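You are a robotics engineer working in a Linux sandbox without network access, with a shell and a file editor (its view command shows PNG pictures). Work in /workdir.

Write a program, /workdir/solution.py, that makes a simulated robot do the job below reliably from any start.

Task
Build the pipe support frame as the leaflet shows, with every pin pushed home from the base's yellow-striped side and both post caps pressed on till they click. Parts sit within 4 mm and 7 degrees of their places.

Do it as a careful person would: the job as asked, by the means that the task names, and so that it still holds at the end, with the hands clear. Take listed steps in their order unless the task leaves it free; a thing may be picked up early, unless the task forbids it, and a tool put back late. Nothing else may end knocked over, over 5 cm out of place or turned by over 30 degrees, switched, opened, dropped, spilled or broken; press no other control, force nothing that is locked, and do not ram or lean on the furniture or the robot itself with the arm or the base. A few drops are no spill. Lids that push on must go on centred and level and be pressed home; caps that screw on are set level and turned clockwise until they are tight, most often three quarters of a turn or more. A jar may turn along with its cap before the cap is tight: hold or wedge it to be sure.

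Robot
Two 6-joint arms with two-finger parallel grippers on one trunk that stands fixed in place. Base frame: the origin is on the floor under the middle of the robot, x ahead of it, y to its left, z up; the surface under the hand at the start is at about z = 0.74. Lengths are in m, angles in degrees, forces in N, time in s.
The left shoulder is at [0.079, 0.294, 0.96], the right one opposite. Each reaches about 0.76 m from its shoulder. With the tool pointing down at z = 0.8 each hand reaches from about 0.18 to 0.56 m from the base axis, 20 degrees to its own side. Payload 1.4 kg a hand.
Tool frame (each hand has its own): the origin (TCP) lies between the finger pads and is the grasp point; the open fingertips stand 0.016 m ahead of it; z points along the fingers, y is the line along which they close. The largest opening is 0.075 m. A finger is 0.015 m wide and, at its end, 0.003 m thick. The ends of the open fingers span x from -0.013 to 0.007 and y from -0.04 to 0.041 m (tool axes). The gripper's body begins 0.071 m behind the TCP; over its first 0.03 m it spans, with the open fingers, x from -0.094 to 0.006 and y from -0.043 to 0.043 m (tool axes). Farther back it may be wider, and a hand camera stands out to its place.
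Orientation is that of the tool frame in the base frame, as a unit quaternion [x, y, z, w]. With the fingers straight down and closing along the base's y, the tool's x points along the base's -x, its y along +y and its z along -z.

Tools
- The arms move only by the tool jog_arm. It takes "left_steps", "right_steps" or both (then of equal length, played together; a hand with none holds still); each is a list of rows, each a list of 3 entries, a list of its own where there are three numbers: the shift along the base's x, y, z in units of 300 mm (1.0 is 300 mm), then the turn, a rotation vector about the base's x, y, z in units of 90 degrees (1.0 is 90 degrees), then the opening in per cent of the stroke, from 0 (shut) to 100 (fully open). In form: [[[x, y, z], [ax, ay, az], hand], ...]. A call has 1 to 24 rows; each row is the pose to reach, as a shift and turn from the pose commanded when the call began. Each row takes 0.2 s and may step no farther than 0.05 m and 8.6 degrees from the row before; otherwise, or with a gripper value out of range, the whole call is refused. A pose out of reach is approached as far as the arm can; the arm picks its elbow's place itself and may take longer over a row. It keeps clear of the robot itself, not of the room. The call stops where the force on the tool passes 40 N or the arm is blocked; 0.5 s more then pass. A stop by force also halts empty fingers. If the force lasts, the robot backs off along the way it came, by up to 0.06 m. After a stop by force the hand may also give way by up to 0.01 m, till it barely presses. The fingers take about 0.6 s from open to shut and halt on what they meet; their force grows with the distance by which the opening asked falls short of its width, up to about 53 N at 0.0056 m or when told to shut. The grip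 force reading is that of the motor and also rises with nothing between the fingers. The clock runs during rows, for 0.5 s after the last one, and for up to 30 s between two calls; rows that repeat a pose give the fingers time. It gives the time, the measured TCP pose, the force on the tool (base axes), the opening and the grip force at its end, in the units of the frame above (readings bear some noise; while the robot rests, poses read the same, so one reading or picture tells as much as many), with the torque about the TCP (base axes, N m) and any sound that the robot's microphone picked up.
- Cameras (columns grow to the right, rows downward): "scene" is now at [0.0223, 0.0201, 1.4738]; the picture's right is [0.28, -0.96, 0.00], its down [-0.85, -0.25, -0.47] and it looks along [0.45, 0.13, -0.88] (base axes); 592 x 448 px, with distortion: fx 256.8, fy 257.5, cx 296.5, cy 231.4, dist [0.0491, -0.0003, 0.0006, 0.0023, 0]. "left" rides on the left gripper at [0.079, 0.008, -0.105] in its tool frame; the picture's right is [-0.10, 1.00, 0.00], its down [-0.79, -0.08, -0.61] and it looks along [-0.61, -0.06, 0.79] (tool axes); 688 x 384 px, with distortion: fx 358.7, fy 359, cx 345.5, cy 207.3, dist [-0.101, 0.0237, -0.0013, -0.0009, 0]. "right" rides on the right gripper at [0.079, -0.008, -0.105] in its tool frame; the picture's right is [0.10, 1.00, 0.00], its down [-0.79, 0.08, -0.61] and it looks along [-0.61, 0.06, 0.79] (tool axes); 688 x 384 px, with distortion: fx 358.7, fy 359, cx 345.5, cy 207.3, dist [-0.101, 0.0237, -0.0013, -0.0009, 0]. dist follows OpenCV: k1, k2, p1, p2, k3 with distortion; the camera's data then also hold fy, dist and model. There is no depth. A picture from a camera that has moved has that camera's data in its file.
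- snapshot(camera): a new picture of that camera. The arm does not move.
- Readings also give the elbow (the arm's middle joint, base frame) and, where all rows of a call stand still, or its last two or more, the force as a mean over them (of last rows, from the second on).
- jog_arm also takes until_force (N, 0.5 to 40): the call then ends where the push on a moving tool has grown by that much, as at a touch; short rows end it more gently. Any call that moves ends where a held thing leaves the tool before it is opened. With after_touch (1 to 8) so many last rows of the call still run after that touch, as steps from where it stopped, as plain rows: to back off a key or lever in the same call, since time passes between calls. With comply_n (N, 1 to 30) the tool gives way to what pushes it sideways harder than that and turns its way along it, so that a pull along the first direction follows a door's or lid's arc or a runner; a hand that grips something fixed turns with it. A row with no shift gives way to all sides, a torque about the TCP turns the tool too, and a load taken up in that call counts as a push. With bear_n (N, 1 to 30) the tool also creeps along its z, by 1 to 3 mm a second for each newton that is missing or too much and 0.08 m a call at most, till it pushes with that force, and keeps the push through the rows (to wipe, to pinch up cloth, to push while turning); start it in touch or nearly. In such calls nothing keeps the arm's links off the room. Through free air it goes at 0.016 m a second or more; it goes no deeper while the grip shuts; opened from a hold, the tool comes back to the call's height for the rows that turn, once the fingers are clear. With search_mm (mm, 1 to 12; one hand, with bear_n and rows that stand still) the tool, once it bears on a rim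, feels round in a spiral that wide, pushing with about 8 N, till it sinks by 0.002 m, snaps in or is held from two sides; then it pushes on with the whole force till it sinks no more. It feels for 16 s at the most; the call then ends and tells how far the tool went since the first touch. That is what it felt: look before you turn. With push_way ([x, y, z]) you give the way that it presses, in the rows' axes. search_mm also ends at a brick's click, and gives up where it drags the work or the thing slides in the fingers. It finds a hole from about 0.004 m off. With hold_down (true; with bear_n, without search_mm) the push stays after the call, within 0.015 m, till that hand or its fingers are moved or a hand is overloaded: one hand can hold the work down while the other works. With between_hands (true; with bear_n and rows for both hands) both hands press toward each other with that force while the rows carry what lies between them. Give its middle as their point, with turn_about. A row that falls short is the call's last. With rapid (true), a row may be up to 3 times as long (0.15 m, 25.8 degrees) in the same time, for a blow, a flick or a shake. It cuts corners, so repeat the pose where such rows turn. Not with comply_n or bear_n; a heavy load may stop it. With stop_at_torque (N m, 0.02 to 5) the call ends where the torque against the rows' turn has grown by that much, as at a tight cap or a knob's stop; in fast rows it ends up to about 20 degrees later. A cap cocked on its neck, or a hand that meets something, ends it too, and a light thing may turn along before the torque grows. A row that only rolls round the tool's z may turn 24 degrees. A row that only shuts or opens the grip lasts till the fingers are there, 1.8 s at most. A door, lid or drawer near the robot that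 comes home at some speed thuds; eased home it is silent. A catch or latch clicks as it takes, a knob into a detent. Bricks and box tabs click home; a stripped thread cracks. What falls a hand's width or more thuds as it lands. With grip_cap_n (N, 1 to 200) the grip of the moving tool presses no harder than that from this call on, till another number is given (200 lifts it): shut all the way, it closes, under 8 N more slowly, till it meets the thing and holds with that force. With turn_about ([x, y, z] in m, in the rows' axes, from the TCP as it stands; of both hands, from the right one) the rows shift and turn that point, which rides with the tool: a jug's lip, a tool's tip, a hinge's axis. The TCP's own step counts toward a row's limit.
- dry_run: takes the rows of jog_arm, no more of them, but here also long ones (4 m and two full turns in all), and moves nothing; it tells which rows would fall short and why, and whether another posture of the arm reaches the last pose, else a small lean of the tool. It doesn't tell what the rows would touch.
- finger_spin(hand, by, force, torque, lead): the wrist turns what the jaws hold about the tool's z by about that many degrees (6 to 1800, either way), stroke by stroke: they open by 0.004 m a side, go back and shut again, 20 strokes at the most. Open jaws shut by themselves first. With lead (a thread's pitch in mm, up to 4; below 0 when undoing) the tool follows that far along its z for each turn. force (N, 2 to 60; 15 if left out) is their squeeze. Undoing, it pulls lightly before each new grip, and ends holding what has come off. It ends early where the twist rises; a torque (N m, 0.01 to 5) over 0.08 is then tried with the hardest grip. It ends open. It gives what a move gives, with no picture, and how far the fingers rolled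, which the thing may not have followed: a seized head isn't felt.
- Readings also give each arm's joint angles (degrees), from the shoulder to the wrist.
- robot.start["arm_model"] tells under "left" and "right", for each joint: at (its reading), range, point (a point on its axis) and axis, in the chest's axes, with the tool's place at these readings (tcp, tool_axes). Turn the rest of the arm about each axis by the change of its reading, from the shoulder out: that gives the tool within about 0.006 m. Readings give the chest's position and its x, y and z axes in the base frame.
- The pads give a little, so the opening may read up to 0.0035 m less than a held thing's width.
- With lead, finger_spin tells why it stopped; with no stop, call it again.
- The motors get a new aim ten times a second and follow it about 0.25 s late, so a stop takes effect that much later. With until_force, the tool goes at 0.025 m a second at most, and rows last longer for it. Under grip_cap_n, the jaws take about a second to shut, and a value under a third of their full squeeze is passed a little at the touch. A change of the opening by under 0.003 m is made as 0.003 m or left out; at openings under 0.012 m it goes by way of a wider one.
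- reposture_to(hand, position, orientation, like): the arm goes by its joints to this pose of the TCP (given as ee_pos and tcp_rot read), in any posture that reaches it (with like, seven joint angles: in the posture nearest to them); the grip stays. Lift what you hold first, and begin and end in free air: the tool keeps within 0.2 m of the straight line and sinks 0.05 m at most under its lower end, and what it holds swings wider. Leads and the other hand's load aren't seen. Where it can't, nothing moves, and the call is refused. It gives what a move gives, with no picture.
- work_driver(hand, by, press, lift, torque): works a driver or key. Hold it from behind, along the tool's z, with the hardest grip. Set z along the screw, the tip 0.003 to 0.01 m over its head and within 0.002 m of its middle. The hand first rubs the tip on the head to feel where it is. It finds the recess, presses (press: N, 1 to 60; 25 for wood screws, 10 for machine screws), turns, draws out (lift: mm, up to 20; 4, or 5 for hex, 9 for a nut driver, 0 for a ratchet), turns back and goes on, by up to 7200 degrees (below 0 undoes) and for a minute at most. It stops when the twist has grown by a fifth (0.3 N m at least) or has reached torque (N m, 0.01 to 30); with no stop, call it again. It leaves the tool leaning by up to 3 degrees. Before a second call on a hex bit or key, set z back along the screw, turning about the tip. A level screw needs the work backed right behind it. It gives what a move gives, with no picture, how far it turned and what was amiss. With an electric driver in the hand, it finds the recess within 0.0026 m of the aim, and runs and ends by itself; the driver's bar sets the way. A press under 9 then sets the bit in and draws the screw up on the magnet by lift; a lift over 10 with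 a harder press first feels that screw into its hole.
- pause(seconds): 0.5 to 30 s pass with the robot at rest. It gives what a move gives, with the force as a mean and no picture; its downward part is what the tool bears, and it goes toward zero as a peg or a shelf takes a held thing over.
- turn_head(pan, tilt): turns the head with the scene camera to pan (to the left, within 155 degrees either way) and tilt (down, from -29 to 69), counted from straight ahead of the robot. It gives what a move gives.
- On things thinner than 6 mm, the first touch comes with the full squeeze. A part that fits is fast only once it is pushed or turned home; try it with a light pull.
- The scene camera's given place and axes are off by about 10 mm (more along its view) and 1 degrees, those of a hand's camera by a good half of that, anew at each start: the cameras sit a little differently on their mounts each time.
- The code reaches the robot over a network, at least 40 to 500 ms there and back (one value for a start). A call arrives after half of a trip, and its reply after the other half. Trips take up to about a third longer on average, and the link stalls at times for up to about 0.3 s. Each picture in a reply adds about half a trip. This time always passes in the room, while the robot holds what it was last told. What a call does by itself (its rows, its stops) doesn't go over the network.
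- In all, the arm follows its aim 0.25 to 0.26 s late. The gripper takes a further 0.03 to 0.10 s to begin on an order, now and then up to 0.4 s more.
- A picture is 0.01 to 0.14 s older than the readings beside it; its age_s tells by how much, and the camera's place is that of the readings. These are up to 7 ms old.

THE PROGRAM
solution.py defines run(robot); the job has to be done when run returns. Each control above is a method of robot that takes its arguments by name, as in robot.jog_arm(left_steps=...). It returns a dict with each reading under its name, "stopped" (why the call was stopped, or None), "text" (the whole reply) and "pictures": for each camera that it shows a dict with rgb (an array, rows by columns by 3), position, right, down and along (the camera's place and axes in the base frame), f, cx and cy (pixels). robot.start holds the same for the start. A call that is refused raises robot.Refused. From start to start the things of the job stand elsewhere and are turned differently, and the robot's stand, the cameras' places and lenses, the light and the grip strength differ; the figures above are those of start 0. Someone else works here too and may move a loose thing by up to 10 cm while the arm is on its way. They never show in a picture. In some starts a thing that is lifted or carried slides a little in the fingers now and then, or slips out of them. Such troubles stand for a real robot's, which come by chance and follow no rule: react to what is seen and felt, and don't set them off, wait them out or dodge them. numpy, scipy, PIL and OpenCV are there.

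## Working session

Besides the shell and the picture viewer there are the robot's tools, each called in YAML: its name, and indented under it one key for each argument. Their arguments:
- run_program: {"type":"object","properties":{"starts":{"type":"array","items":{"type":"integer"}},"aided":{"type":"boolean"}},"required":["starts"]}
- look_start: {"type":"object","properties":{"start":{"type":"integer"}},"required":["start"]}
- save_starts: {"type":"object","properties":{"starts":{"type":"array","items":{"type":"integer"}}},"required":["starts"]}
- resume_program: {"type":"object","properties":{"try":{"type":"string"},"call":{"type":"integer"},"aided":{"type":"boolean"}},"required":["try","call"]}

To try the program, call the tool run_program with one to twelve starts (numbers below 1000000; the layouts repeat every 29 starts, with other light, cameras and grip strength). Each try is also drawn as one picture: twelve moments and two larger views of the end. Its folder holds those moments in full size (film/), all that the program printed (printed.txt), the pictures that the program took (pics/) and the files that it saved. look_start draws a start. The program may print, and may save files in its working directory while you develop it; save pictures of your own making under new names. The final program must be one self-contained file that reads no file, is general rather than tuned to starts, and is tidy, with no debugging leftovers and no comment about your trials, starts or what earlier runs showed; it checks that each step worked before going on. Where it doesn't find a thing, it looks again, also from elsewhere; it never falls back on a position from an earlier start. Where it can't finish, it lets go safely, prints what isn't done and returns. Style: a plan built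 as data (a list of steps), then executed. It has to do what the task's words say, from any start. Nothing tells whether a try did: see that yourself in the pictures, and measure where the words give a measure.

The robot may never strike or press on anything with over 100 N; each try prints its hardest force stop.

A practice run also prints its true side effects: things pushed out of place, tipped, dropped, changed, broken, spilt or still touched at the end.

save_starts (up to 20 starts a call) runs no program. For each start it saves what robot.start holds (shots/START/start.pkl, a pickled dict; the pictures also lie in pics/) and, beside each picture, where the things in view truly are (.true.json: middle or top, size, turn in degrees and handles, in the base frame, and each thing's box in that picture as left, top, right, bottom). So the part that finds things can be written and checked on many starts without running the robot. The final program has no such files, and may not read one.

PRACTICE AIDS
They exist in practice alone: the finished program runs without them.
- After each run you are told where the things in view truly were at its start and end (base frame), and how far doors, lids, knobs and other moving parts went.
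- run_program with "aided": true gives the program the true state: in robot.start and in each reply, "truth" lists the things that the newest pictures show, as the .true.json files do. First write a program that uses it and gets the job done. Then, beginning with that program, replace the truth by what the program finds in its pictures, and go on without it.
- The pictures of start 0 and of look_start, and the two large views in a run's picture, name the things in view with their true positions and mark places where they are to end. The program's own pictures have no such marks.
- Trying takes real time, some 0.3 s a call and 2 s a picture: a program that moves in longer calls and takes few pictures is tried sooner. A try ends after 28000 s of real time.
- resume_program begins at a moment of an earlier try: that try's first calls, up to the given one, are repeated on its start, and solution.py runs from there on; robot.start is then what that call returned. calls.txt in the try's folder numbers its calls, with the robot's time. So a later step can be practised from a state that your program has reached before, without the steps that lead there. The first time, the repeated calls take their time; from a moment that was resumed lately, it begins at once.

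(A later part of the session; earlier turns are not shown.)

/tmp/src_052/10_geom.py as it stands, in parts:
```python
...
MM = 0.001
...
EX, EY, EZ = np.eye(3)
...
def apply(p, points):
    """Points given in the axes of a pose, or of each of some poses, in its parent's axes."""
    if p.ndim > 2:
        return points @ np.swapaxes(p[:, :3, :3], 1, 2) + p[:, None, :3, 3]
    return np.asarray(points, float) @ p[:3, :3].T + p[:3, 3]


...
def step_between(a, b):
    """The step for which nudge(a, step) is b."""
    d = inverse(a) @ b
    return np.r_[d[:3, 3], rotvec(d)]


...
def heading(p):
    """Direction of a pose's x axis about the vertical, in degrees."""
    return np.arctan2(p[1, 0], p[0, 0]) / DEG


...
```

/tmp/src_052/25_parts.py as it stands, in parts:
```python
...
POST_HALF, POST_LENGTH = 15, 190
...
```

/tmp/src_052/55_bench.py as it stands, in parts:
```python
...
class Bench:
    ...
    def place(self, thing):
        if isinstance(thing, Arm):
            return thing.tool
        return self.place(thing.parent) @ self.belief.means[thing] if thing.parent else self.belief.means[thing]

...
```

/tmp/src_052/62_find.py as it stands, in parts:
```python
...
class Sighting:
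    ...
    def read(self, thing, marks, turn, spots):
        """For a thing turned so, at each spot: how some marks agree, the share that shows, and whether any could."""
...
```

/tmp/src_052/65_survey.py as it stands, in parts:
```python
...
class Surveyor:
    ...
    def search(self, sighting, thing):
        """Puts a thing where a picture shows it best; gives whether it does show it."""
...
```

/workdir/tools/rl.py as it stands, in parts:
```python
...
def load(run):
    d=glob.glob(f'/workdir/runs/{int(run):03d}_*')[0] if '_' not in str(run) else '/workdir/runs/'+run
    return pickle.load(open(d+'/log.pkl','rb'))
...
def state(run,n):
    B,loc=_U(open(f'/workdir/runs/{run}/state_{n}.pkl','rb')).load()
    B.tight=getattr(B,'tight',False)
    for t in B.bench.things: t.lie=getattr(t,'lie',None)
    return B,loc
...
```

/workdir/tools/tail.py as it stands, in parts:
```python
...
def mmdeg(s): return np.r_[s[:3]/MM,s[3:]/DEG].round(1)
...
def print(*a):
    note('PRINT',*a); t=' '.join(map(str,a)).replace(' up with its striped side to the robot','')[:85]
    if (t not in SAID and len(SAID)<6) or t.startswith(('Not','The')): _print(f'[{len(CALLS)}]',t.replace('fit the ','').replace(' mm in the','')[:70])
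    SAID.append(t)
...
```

```bash
cd /workdir; tools/n 052_start415 987 1125 all | grep -E "fit |travel|probe|MOVED" | cut -c1-110 | head -70; cat > /tmp/t.py <<'E'
exec(open('tools/rl.py').read())
import glob
print(sorted(glob.glob('runs/052_start415/state*')))
for n in (932,1498):
    B,_=state('052_start415',n); b=B.bench
    print(n,'base',b.place(B.base)[:3,3]*1000,heading(b.place(B.base)))
    for s in B.slots:
        if s.part and s.kind in('post','bar'): print(s.name,mmdeg(step_between(s.place,b.belief.means[s.part])), (apply(b.belief.means[s.part],POST_LENGTH*MM*EZ)*1000))
E
tools/py /tmp/t.py
```

```text
[987]    fit 987 left base  n34 sup 0.71 sur 1.4 fr 0.0 [-0.1 -0.6  0.  -0.   0.   0.2]
[987]    fit 987 left bar held n87 sup 0.88 sur 0.3 fr 0.0 [0.1 0.  0.1 0.  0.1 0. ]
[995]   probe -> short 51.4 side [-1.4 -0.3  0. ]
[997]    fit 997 left base  n33 sup 0.77 sur 4.0 fr 0.0 [-0.1 -1.8  0.1 -0.1  0.   0.1]
[997]    fit 997 left post  n12 sup 0.62 sur 8.5 fr 1.1 FEW [ 1.4 -0.6  0.   0.6  0.4  0. ]
[997]    fit 997 left bar held n87 sup 0.88 sur 0.0 fr 1.3 [0.1 0.1 0.  0.1 0.  0. ]
[1000]    fit 1000 left base  n29 sup 0.75 sur 0.4 fr 0.0 [-0.  -0.3  0.  -0.   0.   0.1]
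[1000]    fit 1000 left bar held n81 sup 0.85 sur 0.1 fr 0.0 [ 0.  -0.   0.2  0.  -0.1 -0. ]
[1012]   probe -> short 51.7 side [-0.9  0.7  0. ]
[1014]    fit 1014 left base  n33 sup 0.73 sur 1.0 fr 0.0 [-0.1 -0.7  0.  -0.   0.   0.1]
[1014]    fit 1014 left bar held n88 sup 0.88 sur 0.0 fr 1.3 [-0.   0.  -0.1  0.1  0.1 -0. ]
[1017]    fit 1017 left base  n34 sup 0.76 sur 0.7 fr 0.0 [-0.1 -0.3  0.  -0.   0.   0.1]
[1017]    fit 1017 left bar held n81 sup 0.87 sur 0.1 fr 0.0 [ 0.   0.   0.1  0.1 -0.1 -0. ]
[1025]   probe -> short 51.8 side [-0.5  0.4  0. ]
[1027]    fit 1027 left base  n30 sup 0.78 sur 1.6 fr 0.0 [-0.1 -1.   0.1 -0.1  0.   0.1]
[1027]    fit 1027 left bar held n88 sup 0.87 sur 0.0 fr 1.3 [-0.   0.1 -0.1  0.   0.1  0. ]
[1030]    fit 1030 left base  n34 sup 0.78 sur 1.1 fr 0.0 [-0.  -0.6  0.  -0.   0.   0.1]
[1030]    fit 1030 left post  n15 sup 0.16 sur 2.4 fr 2.6 FEW [ 0.1  0.3 -0.  -0.8  0.1 -0. ]
[1030]    fit 1030 left bar held n81 sup 0.89 sur 0.1 fr 0.0 [ 0.  -0.   0.2 -0.  -0.2  0. ]
[1046]   probe -> short 51.4 side [-0.7 -0.8  0. ]
[1048]    fit 1048 left base  n33 sup 0.75 sur 0.6 fr 0.0 [-0.1 -0.5  0.  -0.   0.   0.1]
[1048]    fit 1048 left bar held n88 sup 0.88 sur 0.0 fr 1.3 [-0.  -0.  -0.1 -0.   0.1  0. ]
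[1050]    fit 1050 left base  n53 sup 0.77 sur 1.1 fr 0.0 [ 0.  -0.3  0.1 -0.  -0.   0.2]
[1050]    fit 1050 left bar held n81 sup 0.86 sur 0.1 fr 0.0 [-0.   0.   0.1 -0.  -0.1 -0. ]
[1058]   probe -> short 51.1 side [-1.4 -0.1  0. ]
[1060]    fit 1060 left base  n54 sup 0.78 sur 0.9 fr 0.0 [-0.  -0.5  0.  -0.  -0.   0.1]
[1060]    fit 1060 left post  n15 sup 0.52 sur 0.3 fr 2.9 FEW [ 0.2  0.  -0.2 -0.1  0.3 -0.1]
[1060]    fit 1060 left bar held n81 sup 0.85 sur 0.0 fr 1.2 [ 0.1  0.   0.1  0.  -0.2  0. ]
[1064]    fit 1064 left base  n34 sup 0.75 sur 0.5 fr 0.0 [-0.1 -0.1  0.  -0.   0.   0.1]
[1064]    fit 1064 left bar held n88 sup 0.87 sur 0.1 fr 0.0 [-0.1  0.  -0.1  0.1  0.2 -0. ]
[1072]   probe -> short 52.1 side [-0.6  0.6  0. ]
[1074]    fit 1074 left base  n34 sup 0.82 sur 1.0 fr 0.0 [-0.  -0.9  0.1 -0.1  0.   0. ]
[1074]    fit 1074 left post  n14 sup 0.52 sur 5.2 fr 3.1 FEW [ 0.8  0.4  0.2 -1.2  1.   0.1]
[1074]    fit 1074 left bar held n89 sup 0.86 sur 0.0 fr 1.2 [-0.  -0.  -0.   0.1  0.  -0. ]
[1076]    fit 1076 left base  n33 sup 0.77 sur 0.7 fr 0.0 [-0.   0.4 -0.   0.   0.   0.1]
[1076]    fit 1076 left bar held n89 sup 0.87 sur 0.0 fr 0.0 [ 0.  0. -0.  0. -0. -0.]
[1076] travel right [0.311, -0.05, 1.074]
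[1082]    fit 1081 right base  n90 sup 0.25 sur 6.6 fr 0.0 [-0.7  2.8  0.9  0.1  0.1 -0.2]
[1082]    fit 1081 right post  n244 sup 0.54 sur 33.4 fr 0.7 [ 7.1 -2.2 -3.4 -0.4  0.8 -0. ]
[1082]    fit 1081 right post  n134 sup 0.62 sur 43.5 fr 1.0 [ 8.2 -1.1 -1.1  0.3  1.3  1.6]
[1082]    fit 1082 left base  n33 sup 0.77 sur 0.4 fr 0.0 [-0.  -0.  -0.  -0.   0.   0.1]
[1082]    fit 1081 right bar held n275 sup 0.82 sur 6.4 fr 0.0 [ 0.9  1.5 -1.8 -0.1 -0.5  0. ]
[1082]    fit 1082 left bar held n88 sup 0.87 sur 0.3 fr 0.0 [-0.  -0.   0.1  0.   0.1  0. ]
[1094]   probe -> short 50.7 side [-1.  -0.5  0. ]
[1096]    fit 1096 left base  n30 sup 0.82 sur 1.9 fr 0.0 [-0.  -1.3  0.1 -0.1  0.   0. ]
[1096]    fit 1096 left post  n12 sup 0.72 sur 2.8 fr 1.9 FEW [ 0.5 -0.2  0.   0.9  0.8  0.4]
[1096]    fit 1096 left bar held n88 sup 0.86 sur 0.0 fr 1.2 [-0.1 -0.   0.  -0.   0.2 -0. ]
[1099]    fit 1099 left base  n53 sup 0.77 sur 2.3 fr 0.0 [ 0.1  0.8  0.2  0.  -0.   0.1]
[1099]    fit 1099 left bar held n88 sup 0.85 sur 0.0 fr 0.0 [-0. -0.  0. -0.  0. -0.]
[1099] travel right [0.314, -0.068, 1.074]
[1102]    fit 1101 right base  n124 sup 0.37 sur 5.0 fr 0.0 [ 2.3 -1.2 -1.1 -0.1 -0.1  0.1]
[1102]    fit 1101 right post  n243 sup 0.59 sur 38.8 fr 0.6 [ 8.3  1.1 -3.  -0.3  0.3 -0.1]
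[1102]    fit 1101 right post  n144 sup 0.43 sur 4.5 fr 1.0 [ 1.9  0.2 -0.3 -0.6  0.9  0.4]
[1102]    fit 1102 left base  n53 sup 0.78 sur 0.7 fr 0.0 [ 0.   0.2  0.1  0.  -0.   0.1]
[1102]    fit 1101 right bar held n260 sup 0.83 sur 2.6 fr 0.0 [-0.3 -0.1 -0.5 -0.  -0.5 -0.2]
[1102]    fit 1102 left bar held n87 sup 0.84 sur 0.4 fr 0.0 [ 0.   0.   0.  -0.   0.1  0. ]
[1118]   probe -> short 50.7 side [-0.9  0.5  0. ]
[1120]    fit 1120 left base  n34 sup 0.77 sur 0.5 fr 0.0 [-0.  -0.5  0.  -0.   0.   0.1]
[1120]    fit 1120 left bar held n88 sup 0.85 sur 0.1 fr 1.2 [-0.1  0.1 -0.1  0.   0.3  0. ]
[1122]    fit 1122 left base  n53 sup 0.82 sur 2.2 fr 0.0 [-0.  -0.9 -0.  -0.1 -0.   0. ]
[1122]    fit 1122 left bar held n88 sup 0.84 sur 0.0 fr 0.0 [-0. -0. -0.  0.  0. -0.]
[1122] travel right [0.31, -0.051, 1.074]
[1125]    fit 1124 right base  n94 sup 0.26 sur 3.5 fr 0.0 [ 0.6 -0.8 -1.4 -0.  -0.1  0. ]
[1125]    fit 1124 right post  n243 sup 0.55 sur 29.0 fr 0.7 [ 6.9 -0.4 -2.5 -0.3  0.8  0.4]
[1125]    fit 1124 right post  n138 sup 0.62 sur 40.8 fr 1.1 [ 7.9  0.1 -0.4  0.1  1.3  1.7]
[1125]    fit 1125 left base  n53 sup 0.83 sur 0.6 fr 0.0 [ 0.  -0.3  0.  -0.  -0.   0. ]
[1125]    fit 1124 right bar held n270 sup 0.80 sur 4.0 fr 0.0 [ 2.1  0.4 -0.5 -0.1 -0.3  0.1]
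[1125]    fit 1125 left bar held n87 sup 0.84 sur 0.2 fr 0.0 [-0.2 -0.   0.1  0.   0.  -0. ]
[1125] travel right [0.309, -0.025, 1.074]
['runs/052_start415/state_1225.pkl', 'runs/052_start415/state_1498.pkl', 'runs/052_start415/state_231.pkl', 'runs/052_start415/state_932.pkl', 'runs/052_start415/state_935.pkl', 'runs/052_start415/state_937.pkl', 'runs/052_start415/state_939.pkl', 'runs/052_start415/state_941.pkl', 'runs/052_start415/state_943.pkl']
932 base [445.8  62.1 740.1] -97.75936226373017
left post [-0.6 -0.  -0.   0.1 -0.   0.2] [-100.7   -0.4  202. ]
right post [-0.1  0.2  0.1  0.1 -0.1 -0.4] [ 99.6   0.  202.1]
lower crossbar [-1.2 -0.6 -0.7 -1.6 -0.1 -0.1] [ -1.5   4.8 270.7]
1498 base [442.8  61.4 740.1] -96.7197698371863
left post [-0.5  0.  -0.   0.   1.1  0.4] [-96.9   0.  201.9]
right post [ 3.7 -0.9  0.  -0.4  2.   2.9] [110.4   0.6 201.9]
lower crossbar [-1.2 -0.6 -0.7 -1.6 -0.1 -0.1] [ -1.5   4.7 270.7]<string>:16: DeprecationWarning: Pickle, copy, and deepcopy support will be removed from itertools in Python 3.14.
```

```bash
cd /workdir; sed -n 75,183p src/30_fit.py
```

```text
    def jacobian(self):
        return np.column_stack([self.offsets(nudge(self.place, 1e-5 * e)) for e in np.eye(6)]) / 1e-5

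    def profiles(self, reach):
        """Edge strength (about 1 for a plain edge) along each point's normal, every half pixel."""
        steps = np.arange(-reach - 0.5, reach + 1, 0.5)
        line = self.pixels[:, None] + steps[None, :, None] * self.normal[:, None]
        along = self.normal[:, None, ::-1] * [1, -1]
        before, middle, after = (self.picture.sample(line + k * along) for k in (-1.5, 0, 1.5))
        colour = (before + middle + after) / 3
        inward = colour[:, :-2] - colour[:, 2:]
        cued = np.maximum((inward * CUES[self.cue][:, None]).sum(2), 0)
        slope = np.where(self.cue[:, None] == ANY, np.linalg.norm(inward, axis=2), cued)
        askew = np.linalg.norm(after - before, axis=2)[:, 1:-1] / 3
        straight = slope ** 2 / (slope ** 2 + 2 * askew ** 2 + 1e-6)
        scale = 3.0 + 0.05 * colour[:, 1:-1].mean(2)
        return steps[1:-1], slope, slope * straight / scale

    def candidates(self, reach, count=4):
        """The strongest edges across each point: their offsets in pixels and their merits in 0..1."""
        steps, slope, strength = self.profiles(reach)
        low, mid, high = slope[:, :-2], slope[:, 1:-1], slope[:, 2:]
        peaks = np.where((mid >= low) & (mid > high), strength[:, 1:-1], 0)
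        where = steps[1:-1] + 0.25 * (high - low) / np.maximum(2 * mid - low - high, 1e-6)
        best = np.argsort(-peaks, axis=1)[:, :count]
        peaks = np.take_along_axis(peaks, best, 1)
        merit = peaks ** 2 / (peaks ** 2 + 0.6 ** 2) * (peaks / (peaks[:, :1] + 1e-6)) ** 0.25
        return np.where(peaks > 0, np.take_along_axis(where, best, 1), 1e3), merit


@dataclass
class Fit:
    """A fitted pose, what the picture says about it (info, pull), and the share of its edges that show.

    Its freedom is the log of the number of unlike poses among which it was sought.
    """
    place: np.ndarray
    info: np.ndarray = field(default_factory=lambda: np.zeros((6, 6)))
    pull: np.ndarray = field(default_factory=lambda: np.zeros(6))
    support: float = 0.0
    points: int = 0
    surprise: float = 0.0
    freedom: float = 0.0

    @property
    def worth(self):
        return self.support - 0.004 * self.surprise


def settle(picture, shape, start, prior, cov, reaches=(6, 3, 2.5)):
    """Draws a shape's edges onto the picture's, from `start`, against a prior belief (prior, cov).

    Blur and glare make outlines swell or shrink, so a seventh unknown stands for that.
    """
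    place = start
    for reach in reaches:
        outline = Outline(picture, shape, place)
        if len(outline.at) < 8:
            return Fit(start)
        found, merit = outline.candidates(reach)
        jacobian = np.column_stack([outline.jacobian(), outline.trust == 1])
        stiffness = np.linalg.inv(block_diag(cov, outline.flaw.mean()))
        back, step = np.r_[step_between(place, prior), 0], np.zeros(7)
        leeway = np.minimum((jacobian[:, :6] @ cov * jacobian[:, :6]).sum(1, keepdims=True), reach ** 2 / 4 - 1)
        for part in (1, 0.5, 0.25, 0.1, 0, 0):
            match = merit * np.exp(-0.5 * (found - (jacobian @ step)[:, None]) ** 2 / (0.8 ** 2 + part * leeway))
            share = match / (match.sum(1, keepdims=True) + 0.15)
            info = (jacobian.T * (outline.weight * share.sum(1))) @ jacobian
            pull = jacobian.T @ (outline.weight * (share * np.where(share > 0, found, 0)).sum(1))
            step = np.linalg.solve(info + stiffness, pull + stiffness @ back)
        place = nudge(place, step[:6])
    hits = (merit * np.exp(-0.5 * (found - (jacobian @ step)[:, None]) ** 2)).max(1)
    off = step_between(prior, place)
    swell = info[:6, 6] / (info[6, 6] + stiffness[6, 6])
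    info, pull = info[:6, :6] - np.outer(swell, info[6, :6]), pull[:6] - swell * pull[6]
    return Fit(place, info, pull - info @ step[:6], np.average(hits, weights=outline.trust), len(hits),
               off @ stiffness[:6, :6] @ off)


def fit(picture, shape, prior, cov, tries=3):
    """Finds a shape near where it is believed to be (camera axes), anywhere within that belief."""
    outline = Outline(picture, shape, prior)
    if len(outline.at) < 8:
        return Fit(prior)
    root = np.linalg.cholesky(cov)
    moves = outline.jacobian() @ root
    _, sizes, ways = np.linalg.svd(moves / np.sqrt(len(moves)), full_matrices=False)
    if sizes[0] < 1.2:
        return settle(picture, shape, prior, prior, cov)
    reach = int(np.clip(3.5 * np.linalg.norm(moves, axis=1).max(), 6, 70))
    steps, _, strength = outline.profiles(reach)
    merit = (strength ** 2 / (strength ** 2 + 1.0)).astype(np.float32)
    rng = np.random.default_rng(0)
    draws = np.vstack([np.zeros(6), rng.normal(size=(2500, 6)) * 1.3 * np.minimum(sizes / 2, 1)]) @ ways
    rows = np.arange(len(moves))
    for blur in np.geomspace(max(sizes[0] / 3, 1.0), 1.0, 4):
        soft = cv2.GaussianBlur(cv2.dilate(merit, np.ones((1, 2 * int(blur) + 1))), (0, 1), 2 * blur)
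        index = np.clip(np.rint((draws @ moves.T - steps[0]) * 2).astype(int), 0, len(steps) - 1)
        score = soft[rows, index] @ outline.trust / outline.trust.sum() - 0.003 * (draws ** 2).sum(1)
        kept = []
        for i in np.argsort(-score)[:400]:
            if all(np.linalg.norm(ways @ (draws[i] - other) * sizes) > 1.5 * blur for other in kept):
                kept.append(draws[i])
                if len(kept) == 10:
                    break
        jitter = rng.normal(size=(120, 6)) * np.minimum(0.7 * blur / sizes, 0.6) @ ways
        draws = (np.array(kept)[:, None] + np.vstack([np.zeros(6), jitter])).reshape(-1, 6)
    fits = [settle(picture, shape, nudge(prior, root @ draw), prior, cov) for draw in kept[:tries]]
    return replace(max(fits, key=lambda found: found.worth), freedom=np.log(np.maximum(sizes, 1)).sum())
```

```bash
cd /workdir; cat > /tmp/t.py <<'E'
exec(open('tools/rl.py').read())
L=load('052_start415')
for f in L['fits']:
    if 895<=f['call']<=911 and f['kind']=='bar': print(f['call']+1,f['eye'],'wide' if f['wide'] else '    ',f['points'],'%.2f %.1f'%(f['support'],f['surprise']),mmdeg(step_between(f['prior'],f['place'])))
# how often do fits have high support and high surprise, over good runs
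import collections
for run in sorted(glob.glob('runs/052_*')+glob.glob('runs/049_*')):
    F=pickle.load(open(run+'/log.pkl','rb'))['fits']
    x=[(f['call']+1,f['kind'][:4]+'H'*f['held'],f['points'],round(f['support'],2),round(f['surprise'])) for f in F if not f['wide'] and f['support']>.55 and f['points']>40 and (f['surprise']>30 or f['support']-.004*f['surprise']<.46)]
    print(run[-3:],len(x),' '.join('%d:%s/%d/%.2f/%d'%y for y in x[:7]))
E
tools/py /tmp/t.py
```

```text
896 right wide 189 0.85 0.1 [ 0.1  0.2  0.1 -0.1 -0.1  0.3]
896 right wide 189 0.85 0.4 [ 0.1  0.2  0.1 -0.1 -0.1  0.3]
896 right wide 189 0.85 0.0 [ 0. -0.  0. -0.  0.  0.]
896 right      188 0.85 0.3 [ 0.1  0.2  0.1 -0.1 -0.1  0.3]
902 right wide 189 0.79 1.0 [-1.7  0.  -4.9  0.1  3.2 -0.3]
902 right wide 189 0.77 50.0 [-1.8  0.  -4.7  0.1  3.1 -0.2]
902 right wide 189 0.79 0.0 [ 0.  0. -0.  0. -0.  0.]
902 right      195 0.44 4.9 [-0.2  0.3 -0.1 -0.1  0.7 -0.1]
905 right wide 188 0.80 1.0 [-1.7 -0.1 -4.8  0.   3.1 -0.3]
905 right wide 188 0.79 43.7 [-1.8 -0.1 -4.7  0.   3.1 -0.3]
905 right wide 188 0.80 0.0 [ 0.  0.  0.  0. -0. -0.]
905 right      193 0.51 21.6 [-0.3  0.  -2.2  0.1  1.6 -0.2]
907 left wide 308 0.80 1.6 [-1.3  0.1 -6.3  0.   3.8 -0.4]
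908 right wide 188 0.79 1.0 [-1.7 -0.1 -4.8 -0.   3.1 -0.3]
907 left wide 308 0.80 37.2 [-0.8  0.5 -6.   0.   3.6 -0.2]
908 right wide 188 0.77 38.8 [-1.8 -0.1 -4.7  0.   3.1 -0.3]
907 left wide 308 0.80 0.0 [-0. -0. -0.  0.  0. -0.]
908 right wide 188 0.79 3.8 [-0.4 -0.2  1.4  0.  -0.6  0. ]
907 left wide 308 0.81 2.3 [ 0.5  0.2 -1.5  0.   0.6 -0. ]
908 right wide 188 0.79 0.0 [ 0.  0. -0. -0. -0.  0.]
907 left      308 0.80 58.8 [-0.6  0.7 -5.9  0.1  3.6 -0.2]
908 right      187 0.49 16.5 [-1.2  0.  -2.1  0.1  1.5 -0.2]
910 left wide 341 0.80 1.5 [-1.8 -0.4 -6.1 -0.2  4.  -0.3]
911 right wide 188 0.80 1.0 [-1.7 -0.1 -4.8  0.   3.1 -0.3]
910 left wide 342 0.80 33.5 [-1.6 -0.  -5.9 -0.1  3.8 -0.2]
911 right wide 188 0.78 35.2 [-1.8 -0.1 -4.7 -0.   3.1 -0.3]
910 left wide 341 0.80 0.0 [-0. -0. -0. -0.  0. -0.]
911 right wide 188 0.80 2.7 [ 0.   0.2  1.3  0.  -0.8  0. ]
910 left wide 342 0.80 1.7 [-0.  -0.2 -1.3 -0.1  0.8  0. ]
911 right wide 188 0.79 0.0 [ 0. -0.  0. -0. -0. -0.]
910 left      332 0.32 2.6 [-0.6 -0.1 -0.4  0.2  0.7 -0.3]
911 right      192 0.50 13.7 [-0.6 -0.  -2.2  0.   1.6 -0.2]
398 0 
399 1 54:post/255/0.78/53
400 0 
401 2 349:base/269/0.73/63 364:base/261/0.72/46
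402 4 21:base/361/0.78/59 226:base/271/0.77/57 268:base/257/0.78/31 461:base/356/0.79/32
403 3 12:base/126/0.75/63 28:base/231/0.70/46 147:post/215/0.84/38
404 0 
405 0 
406 1 32:base/384/0.85/58
407 2 18:base/318/0.86/33 35:bar/301/0.85/37
408 0 
409 0 
410 9 12:bar/420/0.67/37 22:bar/111/0.69/50 30:bar/350/0.71/36 51:base/440/0.87/40 54:rack/165/0.61/38 62:post/319/0.62/35 64:base/337/0.63/52
411 0 
412 1 59:base/327/0.75/46
413 0 
414 0 
415 8 464:base/344/0.81/34 907:barH/308/0.80/59 1081:post/134/0.62/43 1101:post/243/0.59/39 1124:post/243/0.55/29 1124:post/138/0.62/41 1127:post/135/0.58/46
416 1 27:bar/340/0.87/31
417 0 
418 0 
419 0 
420 11 15:base/121/0.65/34 21:base/261/0.60/42 63:base/375/0.81/85 63:post/186/0.75/38 67:pin/206/0.73/31 67:pin/205/0.75/36 67:base/334/0.87/47
421 0 
```

```bash
cd /workdir; cat > /tmp/t.py <<'E'
import glob,re,collections
TR={'post':45,'pin':50,'cradle':12,'cap':9}
for run in sorted(glob.glob('runs/04[169]_*')+glob.glob('runs/052_*')):
    cur=None; out=[]; feeding=False
    for l in open(run+'/notes.txt'):
        if 'mount ====' in l: cur=l.split('========')[1].strip(); feeding=False
        if 'doubts_at_mouth' in l: feeding=True
        m=re.search(r'^\[(\d+)\].*probe -> short (-?[\d.]+)',l)
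        if m and feeding:
            feeding=False; s=float(m[2]); k=cur.split()[0]; k={'left':'post','right':'post','lower':'lbar','upper':'ubar'}.get(k,k)
            en={'post':7,'pin':12,'lbar':7,'ubar':7,'cradle':6,'cap':5.5}[k]
            if s>=en: out.append(f'{k}{s:.0f}')
    if out: print(run[-3:],' '.join(out[:16]))
E
python3 /tmp/t.py; tools/n 052_start421 215 470 | grep -E "mount|take|probe|MOVED|PRINT|set_down|pinch|doubts" | cut -c1-130 | head -50
```

```text
360 pin45 pin45 lbar26 lbar67
361 pin47 pin41
362 pin38
364 pin45 pin46 pin49 pin50 pin46 pin49
365 pin51
366 pin43 pin45 pin48 pin48 pin47 pin47 pin45 pin45 pin48 pin45
368 pin48 pin49 pin49 pin47 pin46 cap7
369 pin48 pin45
370 pin41
386 pin51 pin48 pin48 pin48 pin47 pin43 cap9
387 pin45 pin47 pin43
388 pin46 pin48 pin48 pin46 pin49
389 pin46
390 pin48
391 pin46 pin50
393 pin48 pin48 pin48 pin48 pin42 pin48 pin41 pin42 pin41
394 pin46 pin45 pin48 pin48 pin48 pin48
395 pin46 pin48 pin46 cap7
397 pin44 lbar89
398 pin48 pin45 pin45 pin48 pin41
399 pin40
400 pin49 pin45 pin42 pin43
401 pin48 pin47
402 pin53 pin47 pin48 pin47 pin48 pin47 cap7
403 pin49 pin48
404 pin44 pin47
405 pin48
406 pin52 pin47 pin43 pin48 pin48 lbar109
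407 pin47 pin45 pin48 pin49 pin48 pin47
408 pin45
409 pin47 pin45
410 pin40 pin50 pin46 lbar81 pin47
411 pin46 pin45 pin48
412 pin46 pin44 pin48 pin42 pin23
413 pin45 pin50 pin48 pin48 pin48 lbar46 pin45
414 pin51 pin46 pin46
415 pin45 pin49 pin50 ubar12 ubar51 ubar52 ubar52 ubar51 ubar51 ubar52 ubar51 ubar51 ubar50 ubar52 ubar51 ubar52
416 pin46 pin49 pin49 pin49 pin49 pin41
417 pin48
418 lbar19 lbar18 lbar46
419 pin48 pin41 pin46 pin46 pin48 pin47 pin46
420 pin47
421 post36 post40 post10 post34 post44 post39 post44 post43 post40 post18 post11 post40 post46 post46 pin40 pin39
[219]   doubts_at_mouth -> [1.03]
[222]   doubts_at_mouth -> [0.44]
[241]   probe -> short 34.0 side [-1.  0.  0.]
[246]   doubts_at_mouth -> [1.]
[249]   doubts_at_mouth -> [0.43]
[257]   probe -> short 44.5 side [-0.3  0.5  0. ]
[262]   doubts_at_mouth -> [0.97]
[265]   doubts_at_mouth -> [0.42]
[276]   probe -> short 38.6 side [-1.9  0.6  0.1]
[281]   doubts_at_mouth -> [0.97]
[284]   doubts_at_mouth -> [0.42]
[293]   probe -> short 43.6 side [-0.8  0.1  0. ]
[298]   doubts_at_mouth -> [0.95]
[301]   doubts_at_mouth -> [0.42]
[310]   probe -> short 42.6 side [ 0.3  0.4 -0. ]
[315]   doubts_at_mouth -> [0.95]
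[318]   doubts_at_mouth -> [0.42]
[328]   probe -> short 40.3 side [-1.3 -0.5  0.1]
[333]   doubts_at_mouth -> [0.94]
[336]   doubts_at_mouth -> [0.41]
[354]   probe -> short 18.1 side [-0.9  0.6  0. ]
[359]   doubts_at_mouth -> [0.96]
[362]   doubts_at_mouth -> [0.41]
[377]   probe -> short 10.7 side [-1.4  0.2 -0.1]
[382]   doubts_at_mouth -> [0.96]
[385]   doubts_at_mouth -> [0.42]
[403]   probe -> short 39.8 side [-1.6  1.4  0.1]
[408]   doubts_at_mouth -> [0.96]
[411]   doubts_at_mouth -> [0.42]
[419]   probe -> short 46.0 side [-1.7 -0.6  0. ]
[424]   doubts_at_mouth -> [0.95]
[427]   doubts_at_mouth -> [0.41]
[443]   probe -> short 45.8 side [-0.6 -1.8 -0.1]
[444] PRINT fit the right post: the post doesn't go in
[445] set_down post [0.29, -0.2, 0.74]
[456]   probe -> short -2.0 side [-1.1 -1.5  0. ]
[467] mount ======== right post
[467] take right post cost 0.5 hold 19 [  0.   0. 168.] lean 20 twin 1 cant 0 way 0
```

```bash
cd /workdir; ls; wc -l src/*; diff -r src /tmp/src_052 && echo same
```

```text
pics
runs
shots
solution.py
src
start0
tools
view
   126 src/10_geom.py
   134 src/20_shape.py
   177 src/25_parts.py
   117 src/27_robot.py
   183 src/30_fit.py
    74 src/40_belief.py
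    91 src/45_space.py
   287 src/50_arm.py
   263 src/55_bench.py
   186 src/60_grips.py
   223 src/62_find.py
   300 src/65_survey.py
   377 src/70_handle.py
   169 src/75_base.py
   380 src/78_build.py
    47 src/85_plan.py
  3134 total
same
```

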